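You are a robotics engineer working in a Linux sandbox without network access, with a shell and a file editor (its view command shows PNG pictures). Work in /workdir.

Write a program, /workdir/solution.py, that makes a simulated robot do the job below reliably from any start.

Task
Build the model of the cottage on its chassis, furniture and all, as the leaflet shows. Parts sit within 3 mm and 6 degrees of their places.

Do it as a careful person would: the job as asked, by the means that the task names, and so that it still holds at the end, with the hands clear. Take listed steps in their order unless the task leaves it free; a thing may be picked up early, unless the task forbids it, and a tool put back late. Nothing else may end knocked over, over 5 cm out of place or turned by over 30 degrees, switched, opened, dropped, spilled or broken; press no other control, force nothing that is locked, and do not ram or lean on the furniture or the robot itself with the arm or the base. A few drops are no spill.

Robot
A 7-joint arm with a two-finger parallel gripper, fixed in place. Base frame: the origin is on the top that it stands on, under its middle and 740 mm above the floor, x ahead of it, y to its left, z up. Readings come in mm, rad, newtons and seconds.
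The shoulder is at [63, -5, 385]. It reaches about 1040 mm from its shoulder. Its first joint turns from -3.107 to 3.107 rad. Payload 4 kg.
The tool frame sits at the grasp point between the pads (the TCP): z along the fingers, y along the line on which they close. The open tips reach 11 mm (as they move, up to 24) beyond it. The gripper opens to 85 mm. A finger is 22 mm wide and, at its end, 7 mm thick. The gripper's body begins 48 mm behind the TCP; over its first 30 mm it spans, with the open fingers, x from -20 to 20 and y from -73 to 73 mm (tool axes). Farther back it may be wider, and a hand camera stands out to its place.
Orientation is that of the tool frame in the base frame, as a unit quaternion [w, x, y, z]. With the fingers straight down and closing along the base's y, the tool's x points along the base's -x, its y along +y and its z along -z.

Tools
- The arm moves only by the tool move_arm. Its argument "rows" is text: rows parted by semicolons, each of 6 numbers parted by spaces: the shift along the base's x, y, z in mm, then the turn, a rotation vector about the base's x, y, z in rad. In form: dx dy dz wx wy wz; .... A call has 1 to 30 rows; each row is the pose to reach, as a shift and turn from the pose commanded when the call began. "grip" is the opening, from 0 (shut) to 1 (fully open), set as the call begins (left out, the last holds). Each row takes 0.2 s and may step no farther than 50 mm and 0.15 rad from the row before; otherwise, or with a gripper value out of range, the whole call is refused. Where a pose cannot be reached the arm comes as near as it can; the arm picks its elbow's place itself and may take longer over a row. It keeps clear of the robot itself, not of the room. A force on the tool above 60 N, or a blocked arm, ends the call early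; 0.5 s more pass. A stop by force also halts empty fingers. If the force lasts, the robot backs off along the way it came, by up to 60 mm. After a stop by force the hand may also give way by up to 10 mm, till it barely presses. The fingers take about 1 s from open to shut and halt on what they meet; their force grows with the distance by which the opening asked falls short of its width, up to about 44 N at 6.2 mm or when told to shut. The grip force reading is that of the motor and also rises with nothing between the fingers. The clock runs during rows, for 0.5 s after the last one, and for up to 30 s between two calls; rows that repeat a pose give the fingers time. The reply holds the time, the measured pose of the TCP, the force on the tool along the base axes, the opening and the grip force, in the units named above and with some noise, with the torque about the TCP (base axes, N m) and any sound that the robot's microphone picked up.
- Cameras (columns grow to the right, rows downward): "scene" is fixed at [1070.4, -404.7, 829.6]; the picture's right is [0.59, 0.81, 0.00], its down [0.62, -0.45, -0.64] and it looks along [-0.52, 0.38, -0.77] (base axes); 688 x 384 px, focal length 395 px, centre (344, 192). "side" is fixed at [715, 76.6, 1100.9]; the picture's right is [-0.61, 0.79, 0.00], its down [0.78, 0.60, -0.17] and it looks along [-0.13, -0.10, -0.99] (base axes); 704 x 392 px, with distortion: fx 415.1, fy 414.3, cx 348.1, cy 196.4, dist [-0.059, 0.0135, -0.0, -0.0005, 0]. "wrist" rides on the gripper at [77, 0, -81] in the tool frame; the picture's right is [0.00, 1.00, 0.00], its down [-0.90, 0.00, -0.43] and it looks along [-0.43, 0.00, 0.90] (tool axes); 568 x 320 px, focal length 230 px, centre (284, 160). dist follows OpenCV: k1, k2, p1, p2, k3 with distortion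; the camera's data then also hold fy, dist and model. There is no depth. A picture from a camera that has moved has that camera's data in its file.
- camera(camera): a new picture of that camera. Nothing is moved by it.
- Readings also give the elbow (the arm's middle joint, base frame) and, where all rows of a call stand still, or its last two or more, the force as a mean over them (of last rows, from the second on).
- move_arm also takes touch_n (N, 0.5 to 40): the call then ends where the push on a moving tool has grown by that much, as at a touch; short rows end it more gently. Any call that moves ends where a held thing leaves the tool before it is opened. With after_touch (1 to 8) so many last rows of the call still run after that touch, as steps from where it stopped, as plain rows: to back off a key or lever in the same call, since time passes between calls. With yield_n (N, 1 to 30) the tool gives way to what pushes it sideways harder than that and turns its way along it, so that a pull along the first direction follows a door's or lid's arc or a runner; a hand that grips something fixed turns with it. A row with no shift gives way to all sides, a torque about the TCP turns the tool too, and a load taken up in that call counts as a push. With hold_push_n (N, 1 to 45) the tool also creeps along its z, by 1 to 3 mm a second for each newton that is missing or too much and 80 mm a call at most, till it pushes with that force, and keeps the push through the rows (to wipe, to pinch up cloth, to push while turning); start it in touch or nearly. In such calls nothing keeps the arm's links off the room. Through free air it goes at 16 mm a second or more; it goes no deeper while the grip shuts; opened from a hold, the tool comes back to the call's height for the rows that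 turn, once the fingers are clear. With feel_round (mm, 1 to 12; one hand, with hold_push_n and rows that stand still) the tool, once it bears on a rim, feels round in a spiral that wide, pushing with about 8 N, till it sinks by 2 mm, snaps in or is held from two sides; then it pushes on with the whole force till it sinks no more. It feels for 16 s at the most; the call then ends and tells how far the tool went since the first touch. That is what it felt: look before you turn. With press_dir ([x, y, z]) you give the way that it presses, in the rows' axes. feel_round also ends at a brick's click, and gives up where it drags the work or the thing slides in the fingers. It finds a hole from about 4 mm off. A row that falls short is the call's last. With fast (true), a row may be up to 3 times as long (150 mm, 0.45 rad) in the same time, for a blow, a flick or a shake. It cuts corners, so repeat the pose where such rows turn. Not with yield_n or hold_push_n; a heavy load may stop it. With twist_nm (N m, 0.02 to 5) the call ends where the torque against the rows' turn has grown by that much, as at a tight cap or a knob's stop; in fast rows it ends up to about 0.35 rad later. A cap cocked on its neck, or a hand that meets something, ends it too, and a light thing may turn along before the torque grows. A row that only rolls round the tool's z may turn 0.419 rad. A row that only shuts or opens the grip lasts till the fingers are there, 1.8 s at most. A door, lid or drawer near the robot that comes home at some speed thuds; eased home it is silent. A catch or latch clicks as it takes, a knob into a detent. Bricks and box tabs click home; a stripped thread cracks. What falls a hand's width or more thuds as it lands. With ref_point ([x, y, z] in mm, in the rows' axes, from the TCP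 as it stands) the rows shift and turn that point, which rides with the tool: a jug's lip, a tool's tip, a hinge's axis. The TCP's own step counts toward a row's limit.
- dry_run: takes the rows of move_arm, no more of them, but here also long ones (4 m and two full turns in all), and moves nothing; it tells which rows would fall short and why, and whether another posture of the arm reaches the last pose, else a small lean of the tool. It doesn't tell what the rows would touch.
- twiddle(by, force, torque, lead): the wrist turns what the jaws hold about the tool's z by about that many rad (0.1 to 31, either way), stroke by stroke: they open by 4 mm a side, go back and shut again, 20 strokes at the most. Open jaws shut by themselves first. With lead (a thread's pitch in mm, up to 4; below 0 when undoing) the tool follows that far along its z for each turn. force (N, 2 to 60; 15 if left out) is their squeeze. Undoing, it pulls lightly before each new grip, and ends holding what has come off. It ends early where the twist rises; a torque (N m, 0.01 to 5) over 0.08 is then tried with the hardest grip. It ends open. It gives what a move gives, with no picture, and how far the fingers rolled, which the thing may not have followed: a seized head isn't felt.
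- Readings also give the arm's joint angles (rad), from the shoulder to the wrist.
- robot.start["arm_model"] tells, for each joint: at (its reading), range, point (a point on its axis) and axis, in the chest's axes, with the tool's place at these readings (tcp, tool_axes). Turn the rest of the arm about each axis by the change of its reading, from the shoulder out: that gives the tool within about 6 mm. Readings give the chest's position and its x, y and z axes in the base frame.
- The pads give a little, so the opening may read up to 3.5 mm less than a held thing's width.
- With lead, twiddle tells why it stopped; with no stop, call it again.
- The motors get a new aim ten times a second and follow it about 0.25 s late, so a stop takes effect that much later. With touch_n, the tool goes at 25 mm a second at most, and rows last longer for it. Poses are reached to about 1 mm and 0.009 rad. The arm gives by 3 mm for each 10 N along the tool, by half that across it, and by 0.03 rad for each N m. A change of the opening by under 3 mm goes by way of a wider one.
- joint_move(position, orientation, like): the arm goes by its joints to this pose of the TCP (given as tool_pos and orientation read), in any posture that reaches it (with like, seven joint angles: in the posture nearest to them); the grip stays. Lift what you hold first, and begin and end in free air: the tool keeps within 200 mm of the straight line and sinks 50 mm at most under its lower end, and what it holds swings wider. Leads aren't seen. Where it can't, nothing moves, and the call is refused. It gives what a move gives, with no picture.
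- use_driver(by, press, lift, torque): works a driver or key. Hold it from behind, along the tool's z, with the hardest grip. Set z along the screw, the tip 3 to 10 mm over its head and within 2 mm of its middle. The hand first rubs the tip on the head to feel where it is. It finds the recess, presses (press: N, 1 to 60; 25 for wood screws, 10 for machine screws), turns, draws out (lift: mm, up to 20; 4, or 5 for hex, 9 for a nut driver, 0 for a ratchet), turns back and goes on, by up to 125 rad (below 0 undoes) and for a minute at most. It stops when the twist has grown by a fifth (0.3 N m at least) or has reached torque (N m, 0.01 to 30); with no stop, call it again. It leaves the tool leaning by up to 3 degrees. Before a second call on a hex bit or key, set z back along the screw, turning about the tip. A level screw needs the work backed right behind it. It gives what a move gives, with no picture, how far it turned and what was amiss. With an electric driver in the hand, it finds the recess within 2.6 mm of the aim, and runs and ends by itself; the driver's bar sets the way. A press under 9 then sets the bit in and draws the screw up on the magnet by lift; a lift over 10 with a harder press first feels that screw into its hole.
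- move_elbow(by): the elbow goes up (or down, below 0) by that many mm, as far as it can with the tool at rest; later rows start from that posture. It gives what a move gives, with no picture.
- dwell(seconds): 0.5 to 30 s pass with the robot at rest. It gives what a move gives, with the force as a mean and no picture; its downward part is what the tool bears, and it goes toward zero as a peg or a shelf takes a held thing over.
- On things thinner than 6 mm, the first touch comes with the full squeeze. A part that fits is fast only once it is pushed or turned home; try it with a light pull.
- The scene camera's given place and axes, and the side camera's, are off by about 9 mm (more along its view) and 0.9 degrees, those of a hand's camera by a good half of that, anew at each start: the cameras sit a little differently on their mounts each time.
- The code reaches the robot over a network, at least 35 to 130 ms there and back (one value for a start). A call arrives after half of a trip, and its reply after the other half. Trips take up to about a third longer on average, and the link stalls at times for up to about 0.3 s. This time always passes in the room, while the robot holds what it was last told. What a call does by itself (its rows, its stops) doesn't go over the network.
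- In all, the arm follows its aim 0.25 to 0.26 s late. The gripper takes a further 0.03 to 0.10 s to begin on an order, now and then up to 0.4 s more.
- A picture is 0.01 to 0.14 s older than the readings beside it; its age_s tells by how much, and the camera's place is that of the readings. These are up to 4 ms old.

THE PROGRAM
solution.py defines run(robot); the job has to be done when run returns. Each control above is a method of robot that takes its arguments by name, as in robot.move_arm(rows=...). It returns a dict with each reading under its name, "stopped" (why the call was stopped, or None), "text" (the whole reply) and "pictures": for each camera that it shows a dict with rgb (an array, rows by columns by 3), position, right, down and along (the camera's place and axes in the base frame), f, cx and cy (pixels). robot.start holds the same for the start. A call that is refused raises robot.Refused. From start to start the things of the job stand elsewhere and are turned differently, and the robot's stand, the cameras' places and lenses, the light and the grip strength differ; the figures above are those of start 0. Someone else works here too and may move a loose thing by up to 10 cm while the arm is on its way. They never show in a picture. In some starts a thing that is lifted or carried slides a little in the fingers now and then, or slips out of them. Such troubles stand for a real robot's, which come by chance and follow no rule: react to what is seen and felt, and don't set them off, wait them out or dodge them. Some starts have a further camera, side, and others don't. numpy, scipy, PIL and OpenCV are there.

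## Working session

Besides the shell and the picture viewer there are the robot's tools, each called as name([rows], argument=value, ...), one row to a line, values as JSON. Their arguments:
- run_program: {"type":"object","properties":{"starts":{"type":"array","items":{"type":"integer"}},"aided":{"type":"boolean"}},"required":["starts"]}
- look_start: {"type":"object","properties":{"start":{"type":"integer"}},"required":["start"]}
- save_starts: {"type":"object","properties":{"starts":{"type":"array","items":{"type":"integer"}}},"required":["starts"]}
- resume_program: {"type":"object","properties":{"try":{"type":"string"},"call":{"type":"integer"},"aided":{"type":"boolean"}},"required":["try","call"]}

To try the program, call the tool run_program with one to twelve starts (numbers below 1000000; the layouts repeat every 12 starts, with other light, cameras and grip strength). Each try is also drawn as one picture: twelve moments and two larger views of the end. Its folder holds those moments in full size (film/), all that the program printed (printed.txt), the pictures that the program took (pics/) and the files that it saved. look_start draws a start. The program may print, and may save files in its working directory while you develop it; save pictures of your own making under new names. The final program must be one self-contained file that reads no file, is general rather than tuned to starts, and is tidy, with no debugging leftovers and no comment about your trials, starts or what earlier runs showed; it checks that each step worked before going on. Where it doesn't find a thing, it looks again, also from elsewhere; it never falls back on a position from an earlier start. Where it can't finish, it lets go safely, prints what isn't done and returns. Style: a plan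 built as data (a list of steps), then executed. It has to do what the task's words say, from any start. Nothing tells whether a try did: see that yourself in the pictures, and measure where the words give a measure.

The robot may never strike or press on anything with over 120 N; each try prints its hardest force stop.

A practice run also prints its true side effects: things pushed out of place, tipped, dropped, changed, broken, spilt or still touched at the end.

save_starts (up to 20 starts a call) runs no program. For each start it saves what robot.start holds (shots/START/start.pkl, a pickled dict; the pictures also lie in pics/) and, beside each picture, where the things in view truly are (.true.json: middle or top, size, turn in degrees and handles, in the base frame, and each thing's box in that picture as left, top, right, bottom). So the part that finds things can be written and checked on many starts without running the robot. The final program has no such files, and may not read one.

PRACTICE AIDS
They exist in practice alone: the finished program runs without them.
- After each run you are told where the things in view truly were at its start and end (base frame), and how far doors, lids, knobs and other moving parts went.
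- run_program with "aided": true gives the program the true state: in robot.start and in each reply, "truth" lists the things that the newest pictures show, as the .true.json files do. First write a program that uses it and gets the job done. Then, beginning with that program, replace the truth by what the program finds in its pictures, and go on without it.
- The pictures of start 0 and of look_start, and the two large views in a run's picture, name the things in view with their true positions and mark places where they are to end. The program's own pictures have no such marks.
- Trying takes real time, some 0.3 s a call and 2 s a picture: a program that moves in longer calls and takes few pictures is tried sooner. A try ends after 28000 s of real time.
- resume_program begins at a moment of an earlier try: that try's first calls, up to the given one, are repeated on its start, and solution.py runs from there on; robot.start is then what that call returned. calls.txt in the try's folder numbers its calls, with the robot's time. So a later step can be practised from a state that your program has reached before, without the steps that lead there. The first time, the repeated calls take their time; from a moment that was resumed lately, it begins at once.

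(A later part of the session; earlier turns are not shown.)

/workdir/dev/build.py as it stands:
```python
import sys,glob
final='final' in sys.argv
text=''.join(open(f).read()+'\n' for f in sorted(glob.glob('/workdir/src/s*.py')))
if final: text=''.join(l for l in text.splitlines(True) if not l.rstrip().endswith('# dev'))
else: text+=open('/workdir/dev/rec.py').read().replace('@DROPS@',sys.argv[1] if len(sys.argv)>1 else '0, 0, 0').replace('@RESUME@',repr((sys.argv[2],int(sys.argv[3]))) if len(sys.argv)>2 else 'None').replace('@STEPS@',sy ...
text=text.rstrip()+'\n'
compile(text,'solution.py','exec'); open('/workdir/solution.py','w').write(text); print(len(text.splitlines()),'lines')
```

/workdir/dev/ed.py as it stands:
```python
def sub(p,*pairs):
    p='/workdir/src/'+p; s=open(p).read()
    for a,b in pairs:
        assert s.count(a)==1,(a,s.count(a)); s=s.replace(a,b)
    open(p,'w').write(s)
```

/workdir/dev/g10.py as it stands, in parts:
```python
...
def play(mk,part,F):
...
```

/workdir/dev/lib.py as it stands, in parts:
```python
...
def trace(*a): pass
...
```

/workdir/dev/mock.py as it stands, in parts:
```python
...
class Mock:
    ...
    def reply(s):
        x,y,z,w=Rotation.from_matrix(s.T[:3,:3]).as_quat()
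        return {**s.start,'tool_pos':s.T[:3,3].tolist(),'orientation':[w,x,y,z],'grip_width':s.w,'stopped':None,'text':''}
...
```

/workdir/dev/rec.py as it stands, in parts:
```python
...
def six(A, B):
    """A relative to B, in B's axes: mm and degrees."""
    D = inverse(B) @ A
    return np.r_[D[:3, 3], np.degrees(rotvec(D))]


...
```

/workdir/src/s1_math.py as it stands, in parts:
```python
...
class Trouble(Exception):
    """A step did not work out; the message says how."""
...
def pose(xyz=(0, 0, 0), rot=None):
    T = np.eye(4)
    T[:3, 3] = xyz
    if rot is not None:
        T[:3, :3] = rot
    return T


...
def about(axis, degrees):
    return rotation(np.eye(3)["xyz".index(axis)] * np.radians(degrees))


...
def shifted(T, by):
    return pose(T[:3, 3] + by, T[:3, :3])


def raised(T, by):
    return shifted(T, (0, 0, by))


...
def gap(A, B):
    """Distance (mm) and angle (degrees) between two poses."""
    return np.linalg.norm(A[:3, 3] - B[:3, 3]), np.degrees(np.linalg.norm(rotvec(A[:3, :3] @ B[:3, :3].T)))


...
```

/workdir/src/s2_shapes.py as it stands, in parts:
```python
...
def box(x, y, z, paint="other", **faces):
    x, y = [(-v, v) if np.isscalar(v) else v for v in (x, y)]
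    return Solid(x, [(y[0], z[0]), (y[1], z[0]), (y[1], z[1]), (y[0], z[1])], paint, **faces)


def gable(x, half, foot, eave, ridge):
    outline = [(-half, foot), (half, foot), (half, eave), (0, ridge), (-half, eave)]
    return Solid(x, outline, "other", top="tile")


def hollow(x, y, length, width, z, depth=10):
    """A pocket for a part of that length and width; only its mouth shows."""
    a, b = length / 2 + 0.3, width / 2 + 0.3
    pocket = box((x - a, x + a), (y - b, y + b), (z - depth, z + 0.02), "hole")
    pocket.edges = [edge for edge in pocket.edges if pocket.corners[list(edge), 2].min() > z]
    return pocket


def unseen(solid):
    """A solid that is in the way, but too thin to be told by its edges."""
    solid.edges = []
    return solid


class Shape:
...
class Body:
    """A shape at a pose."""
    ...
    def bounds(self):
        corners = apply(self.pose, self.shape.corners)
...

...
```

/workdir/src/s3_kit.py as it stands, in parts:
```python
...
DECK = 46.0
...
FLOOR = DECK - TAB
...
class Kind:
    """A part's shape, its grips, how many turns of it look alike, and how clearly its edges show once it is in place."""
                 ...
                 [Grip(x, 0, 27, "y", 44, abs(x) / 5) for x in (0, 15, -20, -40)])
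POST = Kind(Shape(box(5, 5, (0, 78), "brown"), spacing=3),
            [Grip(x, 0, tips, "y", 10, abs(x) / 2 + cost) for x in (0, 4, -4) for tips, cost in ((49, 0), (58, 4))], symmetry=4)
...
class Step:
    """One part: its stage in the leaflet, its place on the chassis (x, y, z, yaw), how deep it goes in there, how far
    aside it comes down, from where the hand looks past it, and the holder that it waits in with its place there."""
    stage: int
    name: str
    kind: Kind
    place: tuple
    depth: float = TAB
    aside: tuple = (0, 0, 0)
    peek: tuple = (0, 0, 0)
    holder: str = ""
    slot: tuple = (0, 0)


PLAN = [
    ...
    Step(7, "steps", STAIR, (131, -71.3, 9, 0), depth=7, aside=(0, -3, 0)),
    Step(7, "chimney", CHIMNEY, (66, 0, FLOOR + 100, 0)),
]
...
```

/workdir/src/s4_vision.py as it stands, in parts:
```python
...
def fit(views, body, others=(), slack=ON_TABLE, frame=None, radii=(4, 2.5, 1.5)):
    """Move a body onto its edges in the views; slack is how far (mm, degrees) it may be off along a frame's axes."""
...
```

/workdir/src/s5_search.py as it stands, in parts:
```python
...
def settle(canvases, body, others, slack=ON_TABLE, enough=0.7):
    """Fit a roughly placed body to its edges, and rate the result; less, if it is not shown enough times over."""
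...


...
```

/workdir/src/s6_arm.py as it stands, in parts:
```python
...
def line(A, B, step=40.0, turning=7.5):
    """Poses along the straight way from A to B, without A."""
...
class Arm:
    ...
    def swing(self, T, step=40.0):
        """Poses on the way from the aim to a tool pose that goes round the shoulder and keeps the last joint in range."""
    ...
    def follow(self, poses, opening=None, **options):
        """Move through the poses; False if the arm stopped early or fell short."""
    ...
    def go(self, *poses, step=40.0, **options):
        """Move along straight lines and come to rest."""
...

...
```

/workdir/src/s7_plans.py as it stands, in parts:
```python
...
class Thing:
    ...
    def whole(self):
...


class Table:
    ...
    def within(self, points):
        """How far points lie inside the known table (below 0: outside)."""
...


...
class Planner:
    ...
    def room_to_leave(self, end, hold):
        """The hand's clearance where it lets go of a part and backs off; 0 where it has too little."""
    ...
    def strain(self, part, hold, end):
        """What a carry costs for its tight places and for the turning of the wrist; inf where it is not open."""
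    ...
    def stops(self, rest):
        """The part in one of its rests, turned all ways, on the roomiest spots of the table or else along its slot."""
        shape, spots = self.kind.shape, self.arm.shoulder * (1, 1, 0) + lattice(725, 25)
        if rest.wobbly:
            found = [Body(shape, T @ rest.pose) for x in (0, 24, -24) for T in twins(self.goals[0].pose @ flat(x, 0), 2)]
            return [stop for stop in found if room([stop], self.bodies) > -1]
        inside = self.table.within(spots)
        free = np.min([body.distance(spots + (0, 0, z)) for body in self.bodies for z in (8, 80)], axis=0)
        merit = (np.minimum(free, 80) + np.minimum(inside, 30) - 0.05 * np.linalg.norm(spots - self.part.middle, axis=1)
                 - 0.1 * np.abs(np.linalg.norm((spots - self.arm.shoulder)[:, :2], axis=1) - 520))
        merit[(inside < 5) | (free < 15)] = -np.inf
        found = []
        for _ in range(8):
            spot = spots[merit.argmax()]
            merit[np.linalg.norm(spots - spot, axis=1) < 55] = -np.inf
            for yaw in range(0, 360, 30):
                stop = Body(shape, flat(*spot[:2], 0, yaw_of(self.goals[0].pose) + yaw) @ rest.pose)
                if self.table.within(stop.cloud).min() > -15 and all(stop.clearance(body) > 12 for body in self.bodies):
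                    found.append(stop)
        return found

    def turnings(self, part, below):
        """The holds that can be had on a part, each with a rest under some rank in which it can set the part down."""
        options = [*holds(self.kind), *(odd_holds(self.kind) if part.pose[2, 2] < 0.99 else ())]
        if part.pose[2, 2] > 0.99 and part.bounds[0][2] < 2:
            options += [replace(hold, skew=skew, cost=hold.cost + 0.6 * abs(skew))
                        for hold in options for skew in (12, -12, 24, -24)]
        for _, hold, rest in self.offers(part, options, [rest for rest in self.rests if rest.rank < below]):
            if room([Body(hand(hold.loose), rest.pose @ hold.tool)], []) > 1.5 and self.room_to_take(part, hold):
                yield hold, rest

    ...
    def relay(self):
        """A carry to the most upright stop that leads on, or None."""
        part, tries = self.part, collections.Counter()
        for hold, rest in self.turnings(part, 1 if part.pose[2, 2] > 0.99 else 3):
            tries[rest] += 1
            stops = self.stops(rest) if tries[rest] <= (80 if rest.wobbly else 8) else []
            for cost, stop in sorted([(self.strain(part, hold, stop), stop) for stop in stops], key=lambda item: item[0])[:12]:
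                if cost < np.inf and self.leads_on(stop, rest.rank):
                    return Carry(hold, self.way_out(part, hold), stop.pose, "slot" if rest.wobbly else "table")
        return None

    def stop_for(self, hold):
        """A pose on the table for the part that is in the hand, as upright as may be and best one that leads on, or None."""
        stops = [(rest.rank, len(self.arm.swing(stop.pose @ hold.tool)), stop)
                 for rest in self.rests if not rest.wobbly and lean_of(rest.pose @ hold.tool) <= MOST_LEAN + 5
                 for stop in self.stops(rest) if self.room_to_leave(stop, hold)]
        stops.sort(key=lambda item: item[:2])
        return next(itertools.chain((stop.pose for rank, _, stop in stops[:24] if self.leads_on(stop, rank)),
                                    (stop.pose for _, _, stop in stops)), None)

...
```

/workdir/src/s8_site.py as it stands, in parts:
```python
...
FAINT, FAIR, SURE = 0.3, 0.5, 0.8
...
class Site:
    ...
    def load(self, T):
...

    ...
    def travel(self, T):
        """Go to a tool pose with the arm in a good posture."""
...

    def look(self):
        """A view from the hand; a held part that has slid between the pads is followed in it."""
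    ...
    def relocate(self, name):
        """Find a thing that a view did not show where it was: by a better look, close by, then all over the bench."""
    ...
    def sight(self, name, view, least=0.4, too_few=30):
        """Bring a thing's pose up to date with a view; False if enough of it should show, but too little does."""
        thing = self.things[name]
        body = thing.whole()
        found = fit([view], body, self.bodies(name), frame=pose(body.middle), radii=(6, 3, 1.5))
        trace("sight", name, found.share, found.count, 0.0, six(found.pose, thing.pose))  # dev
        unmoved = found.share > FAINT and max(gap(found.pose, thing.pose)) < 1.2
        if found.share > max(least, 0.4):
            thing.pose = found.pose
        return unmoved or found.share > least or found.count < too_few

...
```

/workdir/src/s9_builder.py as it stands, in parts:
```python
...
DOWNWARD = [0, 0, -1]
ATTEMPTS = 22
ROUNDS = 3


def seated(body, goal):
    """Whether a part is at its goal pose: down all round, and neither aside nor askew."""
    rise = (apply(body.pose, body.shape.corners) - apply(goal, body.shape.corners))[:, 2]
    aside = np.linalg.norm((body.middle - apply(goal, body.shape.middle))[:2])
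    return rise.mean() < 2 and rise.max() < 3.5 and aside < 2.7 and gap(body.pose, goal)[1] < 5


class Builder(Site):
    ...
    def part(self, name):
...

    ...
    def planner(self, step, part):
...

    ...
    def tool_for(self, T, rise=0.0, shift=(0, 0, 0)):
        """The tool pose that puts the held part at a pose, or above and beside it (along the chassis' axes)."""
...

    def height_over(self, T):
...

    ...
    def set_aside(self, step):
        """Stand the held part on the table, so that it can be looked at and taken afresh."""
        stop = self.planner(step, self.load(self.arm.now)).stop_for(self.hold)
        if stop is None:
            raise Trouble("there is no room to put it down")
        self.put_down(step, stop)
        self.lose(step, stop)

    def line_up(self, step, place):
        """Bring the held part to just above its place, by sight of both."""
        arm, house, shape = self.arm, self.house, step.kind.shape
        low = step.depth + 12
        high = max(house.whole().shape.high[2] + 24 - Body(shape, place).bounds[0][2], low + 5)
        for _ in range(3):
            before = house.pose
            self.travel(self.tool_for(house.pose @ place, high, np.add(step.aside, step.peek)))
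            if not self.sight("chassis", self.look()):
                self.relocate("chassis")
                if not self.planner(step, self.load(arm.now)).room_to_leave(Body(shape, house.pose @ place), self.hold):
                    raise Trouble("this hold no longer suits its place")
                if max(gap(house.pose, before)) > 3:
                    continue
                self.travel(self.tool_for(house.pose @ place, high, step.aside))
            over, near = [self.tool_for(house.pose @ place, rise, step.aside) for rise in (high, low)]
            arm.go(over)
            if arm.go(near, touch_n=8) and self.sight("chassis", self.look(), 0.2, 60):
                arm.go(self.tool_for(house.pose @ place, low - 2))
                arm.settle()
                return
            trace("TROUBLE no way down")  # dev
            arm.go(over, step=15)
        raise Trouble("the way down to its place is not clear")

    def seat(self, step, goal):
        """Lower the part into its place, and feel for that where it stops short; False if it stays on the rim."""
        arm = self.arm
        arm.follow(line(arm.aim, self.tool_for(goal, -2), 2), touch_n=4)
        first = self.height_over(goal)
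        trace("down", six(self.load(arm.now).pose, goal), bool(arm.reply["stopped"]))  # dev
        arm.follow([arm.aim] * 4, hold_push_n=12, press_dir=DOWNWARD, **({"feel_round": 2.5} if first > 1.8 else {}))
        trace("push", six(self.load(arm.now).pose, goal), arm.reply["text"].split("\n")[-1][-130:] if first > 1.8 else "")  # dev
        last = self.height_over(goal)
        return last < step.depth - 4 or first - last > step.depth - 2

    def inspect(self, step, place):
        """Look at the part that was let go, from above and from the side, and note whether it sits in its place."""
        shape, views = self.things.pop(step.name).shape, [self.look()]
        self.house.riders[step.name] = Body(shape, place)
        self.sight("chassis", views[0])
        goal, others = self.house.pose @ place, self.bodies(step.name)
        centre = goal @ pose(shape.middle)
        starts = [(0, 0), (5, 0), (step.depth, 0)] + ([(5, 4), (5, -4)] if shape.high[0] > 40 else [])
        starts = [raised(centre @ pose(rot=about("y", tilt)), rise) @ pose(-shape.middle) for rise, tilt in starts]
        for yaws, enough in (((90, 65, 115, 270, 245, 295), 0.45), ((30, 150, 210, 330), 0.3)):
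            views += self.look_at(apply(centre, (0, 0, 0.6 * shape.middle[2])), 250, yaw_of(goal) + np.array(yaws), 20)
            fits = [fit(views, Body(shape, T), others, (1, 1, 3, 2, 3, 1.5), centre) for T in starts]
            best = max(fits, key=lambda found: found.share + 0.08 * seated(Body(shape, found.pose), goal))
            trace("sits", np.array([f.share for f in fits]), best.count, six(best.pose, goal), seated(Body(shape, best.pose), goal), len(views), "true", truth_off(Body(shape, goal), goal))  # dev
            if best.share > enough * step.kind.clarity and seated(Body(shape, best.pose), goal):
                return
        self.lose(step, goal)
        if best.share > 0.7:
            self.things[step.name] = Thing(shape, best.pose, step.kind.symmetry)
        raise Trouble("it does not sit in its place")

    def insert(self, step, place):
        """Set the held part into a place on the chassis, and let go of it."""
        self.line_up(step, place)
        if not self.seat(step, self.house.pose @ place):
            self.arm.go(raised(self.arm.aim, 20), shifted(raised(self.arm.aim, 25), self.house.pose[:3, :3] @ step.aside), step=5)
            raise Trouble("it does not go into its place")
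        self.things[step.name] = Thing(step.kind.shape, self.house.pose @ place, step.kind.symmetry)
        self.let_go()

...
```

```bash
cd /workdir && cp -r src bak/src_1310 && cat > /tmp/e.py <<'E'
exec(open('/workdir/dev/ed.py').read())
sub('s3_kit.py',
('''POST = Kind(''','''SOCKET = Shape(box(11, 11, (-8.5, 10.5), "dark"), hollow(0, 0, 14, 14, 10.5), unseen(gable((-34, 34), 60, -21.5, -19.5, -0.5)),
               spacing=2)
POST = Kind('''),
('''    aside it comes down, from where the hand looks past it, and the holder that it waits in with its place there."""''',
 '''    aside it comes down, from where the hand looks past it, the holder that it waits in with its place there, and the
    socket to aim at where that is on a part with play."""'''),
('''    slot: tuple = (0, 0)
''','''    slot: tuple = (0, 0)
    socket: Shape = None
'''),
('''(66, 0, FLOOR + 100, 0)),''','''(66, 0, FLOOR + 100, 0), socket=SOCKET),'''))
sub('s8_site.py',
('''        unmoved = found.share > FAINT and max(gap(found.pose, thing.pose)) < 1.2
        if found.share > max(least, 0.4):
            thing.pose = found.pose
        return unmoved or found.share > least or found.count < too_few''',
'''        shift, glimpse = max(gap(found.pose, thing.pose)), found.count < body.shape.radius - 80
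        if found.share > max(least, 0.4) and (shift > 2 or not glimpse):
            thing.pose = found.pose
        return found.share > (min(least, FAINT) if shift < 1.2 else least) or found.count < too_few'''))
sub('s7_plans.py',
('''np.minimum(inside, 30) - 0.05''','''np.minimum(inside, 50) - 0.05'''),
('''    def turnings(self''','''    def exposure(self, stop):
        """What a stop costs for being so near the table's edge that the part could topple over it."""
        return max(0.75 * stop.bounds[1][2] - self.table.within(stop.middle), 0)

    def turnings(self'''),
('''            for cost, stop in sorted([(self.strain(part, hold, stop), stop) for stop in stops], key=lambda item: item[0])[:12]:''',
'''            costs = [self.strain(part, hold, stop) + self.exposure(stop) for stop in stops]
            for cost, stop in sorted(zip(costs, stops), key=lambda item: item[0])[:12]:'''),
('''len(self.arm.swing(stop.pose @ hold.tool)), stop)''','''len(self.arm.swing(stop.pose @ hold.tool)) + self.exposure(stop), stop)'''))
s=open('/workdir/src/s9_builder.py').read()
a=s.index('    def line_up('); b=s.index('    def inspect(')
new='''    def line_up(self, step, place):
        """Bring the held part to just above its place, by sight of both; gives the pose that it is to go down to."""
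        arm, house, shape = self.arm, self.house, step.kind.shape
        low = step.depth + 12
        high = max(house.whole().shape.high[2] + 24 - Body(shape, place).bounds[0][2], low + 5)
        for _ in range(3):
            before = house.pose
            self.travel(self.tool_for(house.pose @ place, high, np.add(step.aside, step.peek)))
            if not self.sight("chassis", from_above := self.look()):
                self.relocate("chassis")
                if not self.planner(step, self.load(arm.now)).room_to_leave(Body(shape, house.pose @ place), self.hold):
                    raise Trouble("this hold no longer suits its place")
                if max(gap(house.pose, before)) > 3:
                    continue
                self.travel(self.tool_for(house.pose @ place, high, step.aside))
            over, near = [self.tool_for(house.pose @ place, rise, step.aside) for rise in (high, low)]
            arm.go(over)
            if arm.go(near, touch_n=8) and self.sight("chassis", from_near := self.look(), 0.2, 60):
                goal = house.pose @ place
                if step.socket:
                    found = fit([from_above, from_near], Body(step.socket, goal), slack=(3, 3, 0, 0, 0, 0.3))
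                    trace("socket", found.share, found.count, six(found.pose, goal))  # dev
                    goal = found.pose if found.share > FAINT else goal
                arm.go(self.tool_for(goal, low - 2))
                return goal
            trace("TROUBLE no way down")  # dev
            arm.go(over, step=15)
        raise Trouble("the way down to its place is not clear")

    def lower(self, goal):
        """Lower the held part toward a pose till it touches; gives how far it then is above that pose."""
        self.arm.settle()
        self.arm.follow(line(self.arm.aim, self.tool_for(goal, -2), 2), touch_n=4)
        trace("down", six(self.load(self.arm.now).pose, goal), bool(self.arm.reply["stopped"]))  # dev
        return self.height_over(goal)

    def push_home(self, goal, **options):
        self.arm.follow([self.arm.aim] * 4, hold_push_n=12, press_dir=DOWNWARD, **options)
        trace("push", six(self.load(self.arm.now).pose, goal), self.arm.reply["text"].split("\\n")[-1][-130:] if options else "")  # dev
        return self.height_over(goal)

    def feel_in(self, goal, depth):
        """Lower the part into its place, and feel for that where it stops short; False if it stays on the rim."""
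        first = self.lower(goal)
        last = self.push_home(goal, feel_round=2.5) if first > HOME else self.push_home(goal)
        return went_in([first, last], depth)

    def tap_in(self, goal, depth):
        """Like feel_in, but by touching down here and there: feeling would drag a base that has play, or swivel a tall part."""
        heights = []
        for shift in TAPS:
            aim = shifted(goal, self.house.pose[:3, :3] @ shift)
            if heights:
                self.arm.go(raised(self.arm.aim, depth), self.tool_for(aim, max(heights[-1], 4) + depth), step=10)
            heights.append(self.lower(aim))
            if went_in(heights, depth):
                if heights[-1] > HOME:
                    self.push_home(aim)
                return True
        return False

'''
open('/workdir/src/s9_builder.py','w').write(s[:a]+new+s[b:])
sub('s9_builder.py',
('''ROUNDS = 3
''','''ROUNDS = 3
HOME = 1.8
TAPS = [radius * about("z", yaw)[:, 0] for radius, angle in ((0, 360), (1.2, 60), (2.3, 30), (0, 360))
        for yaw in range(0, 360, angle)]


def went_in(heights, depth):
    """Whether the last of the heights at which a part has stopped lies inside a place of this depth."""
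    return heights[-1] < depth - 4 or max(heights) - heights[-1] > depth - 2
'''),
('''        self.line_up(step, place)
        if not self.seat(step, self.house.pose @ place):''','''        seat = self.feel_in if place[2, 3] < DECK else self.tap_in
        if not seat(self.line_up(step, place), step.depth):'''),
('''        """Stand the held part on the table, so that it can be looked at and taken afresh."""''','''        """Stand the held part on the table, or else where it was taken, so that it can be looked at and taken afresh."""'''),
('''        if stop is None:
            raise Trouble("there is no room to put it down")
''','''        stop = self.arm.lost if stop is None else stop
'''))
E
python /tmp/e.py && sed -i 's/f=fit(V,sock,\[Body(Shape(gable((-100, 100), 60, 7, 9, 28)),roof.pose)\],(3,3,0,0,0,0.3),frame=pose(sock.middle),radii=(4,2.5,1.5)); r\[.sock.\]=err(f.pose)/f=fit(V,Body(SOCKET,roof.pose@flat(66,0,28.5,int(sys.argv[1]))),slack=(3,3,0,0,0,0.3)); r["sock"]=err(f.pose@inverse(flat(66,0,28.5,int(sys.argv[1]))))/' dev/ch2.py && python dev/ch2.py 0 | sed 's/.near.*sock/sock/'; python dev/ch2.py 90 | sed 's/.near.*sock/sock/'
```

```text
192 {'whole': [-1.1, 0.2], sock': [-0.4, 0.1]} [ 0.48 61.  ] 0.36 50 -0.0
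193 {'whole': [0.2, -0.6], sock': [0.5, 0.7]} [  0.59 150.  ] 0.72 126 0.8
195 {'whole': [0.9, -0.3], sock': [0.9, 0.1]} [  0.52 131.  ] 0.79 121 -0.4
196 {'whole': [-0.0, 0.2], sock': [-0.2, 0.8]} [  0.51 212.  ] 0.7 108 0.2
197 {'whole': [-0.4, 0.3], sock': [-0.1, 0.9]} [  0.62 213.  ] 0.74 119 -0.2
198 {'whole': [0.1, 0.1], sock': [-0.1, -0.2]} [  0.53 220.  ] 0.75 125 0.0
199 {'whole': [0.5, 0.3], sock': [0.6, 0.1]} [  0.55 216.  ] 0.72 114 0.1
200 {'whole': [0.6, -0.1], sock': [0.4, 0.1]} [  0.36 138.  ] 0.74 120 0.4
201 {'whole': [0.1, -0.1], sock': [0.1, 0.0]} [  0.57 125.  ] 0.81 104 -0.0
202 {'whole': [-0.2, 0.2], sock': [0.2, -0.0]} [  0.4 215. ] 0.61 112 -0.0
203 {'whole': [0.4, 1.8], sock': [0.5, 0.8]} [  0.54 220.  ] 0.73 121 0.1
whole [0.11 0.18] [0.53 0.58]
near [ 0.39 -0.09] [0.41 0.6 ]
both [0.39 0.05] [0.39 0.55]
sock [0.2  0.29] [0.37 0.38]
192 {'whole': [-1.1, 0.2], sock': [-0.4, 0.1]} [ 0.48 61.  ] 0.36 50 -0.0
193 {'whole': [0.2, -0.6], sock': [0.5, 0.7]} [  0.59 150.  ] 0.72 128 0.8
195 {'whole': [0.9, -0.3], sock': [0.9, 0.1]} [  0.52 131.  ] 0.79 120 -0.4
196 {'whole': [-0.0, 0.2], sock': [-0.2, 0.8]} [  0.51 212.  ] 0.7 108 0.2
197 {'whole': [-0.4, 0.3], sock': [-0.1, 0.9]} [  0.62 213.  ] 0.74 120 -0.2
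198 {'whole': [0.1, 0.1], sock': [-0.1, -0.2]} [  0.53 220.  ] 0.75 125 0.0
199 {'whole': [0.5, 0.3], sock': [0.6, 0.1]} [  0.55 216.  ] 0.72 114 0.1
200 {'whole': [0.6, -0.1], sock': [0.4, 0.1]} [  0.36 138.  ] 0.74 121 0.4
201 {'whole': [0.1, -0.1], sock': [0.1, 0.0]} [  0.57 125.  ] 0.81 105 -0.0
202 {'whole': [-0.2, 0.2], sock': [0.2, -0.0]} [  0.4 215. ] 0.61 112 -0.0
203 {'whole': [0.4, 1.8], sock': [0.5, 0.8]} [  0.54 220.  ] 0.73 121 0.1
whole [0.11 0.18] [0.53 0.58]
near [ 0.39 -0.09] [0.41 0.6 ]
both [0.39 0.05] [0.39 0.55]
sock [0.2  0.29] [0.37 0.38]
```

```bash
cd /workdir && cat > /tmp/e.py <<'E'
exec(open('/workdir/dev/ed.py').read())
sub('s3_kit.py',
('''unseen(gable((-34, 34), 60, -21.5, -19.5, -0.5)),
               spacing=2)''','''unseen(box(30, 30, (-20, -1))), spacing=2)'''))
E
python /tmp/e.py && python dev/ch2.py 0 | sed 's/.near.*sock/sock/' | sed -n '1p;11p;15p'; python dev/build.py "1.2,1,5"; python -c "import ast;ast.parse(open('solution.py').read())"; ls runs/028_start199/pics | head -5; df -h /workdir | tail -1; du -sh runs
```

```text
192 {'whole': [-1.1, 0.2], sock': [-0.4, 0.1]} [ 0.48 61.  ] 0.36 50 -0.0
203 {'whole': [0.4, 1.8], sock': [0.5, 0.8]} [  0.54 220.  ] 0.73 121 0.1
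sock [0.21 0.29] [0.37 0.38]
2498 lines
000_scene.json
000_scene.png
000_side.json
000_side.png
000_wrist.json
/dev/vda        252G  4.3G   77G   6% /
2.5G	runs
```

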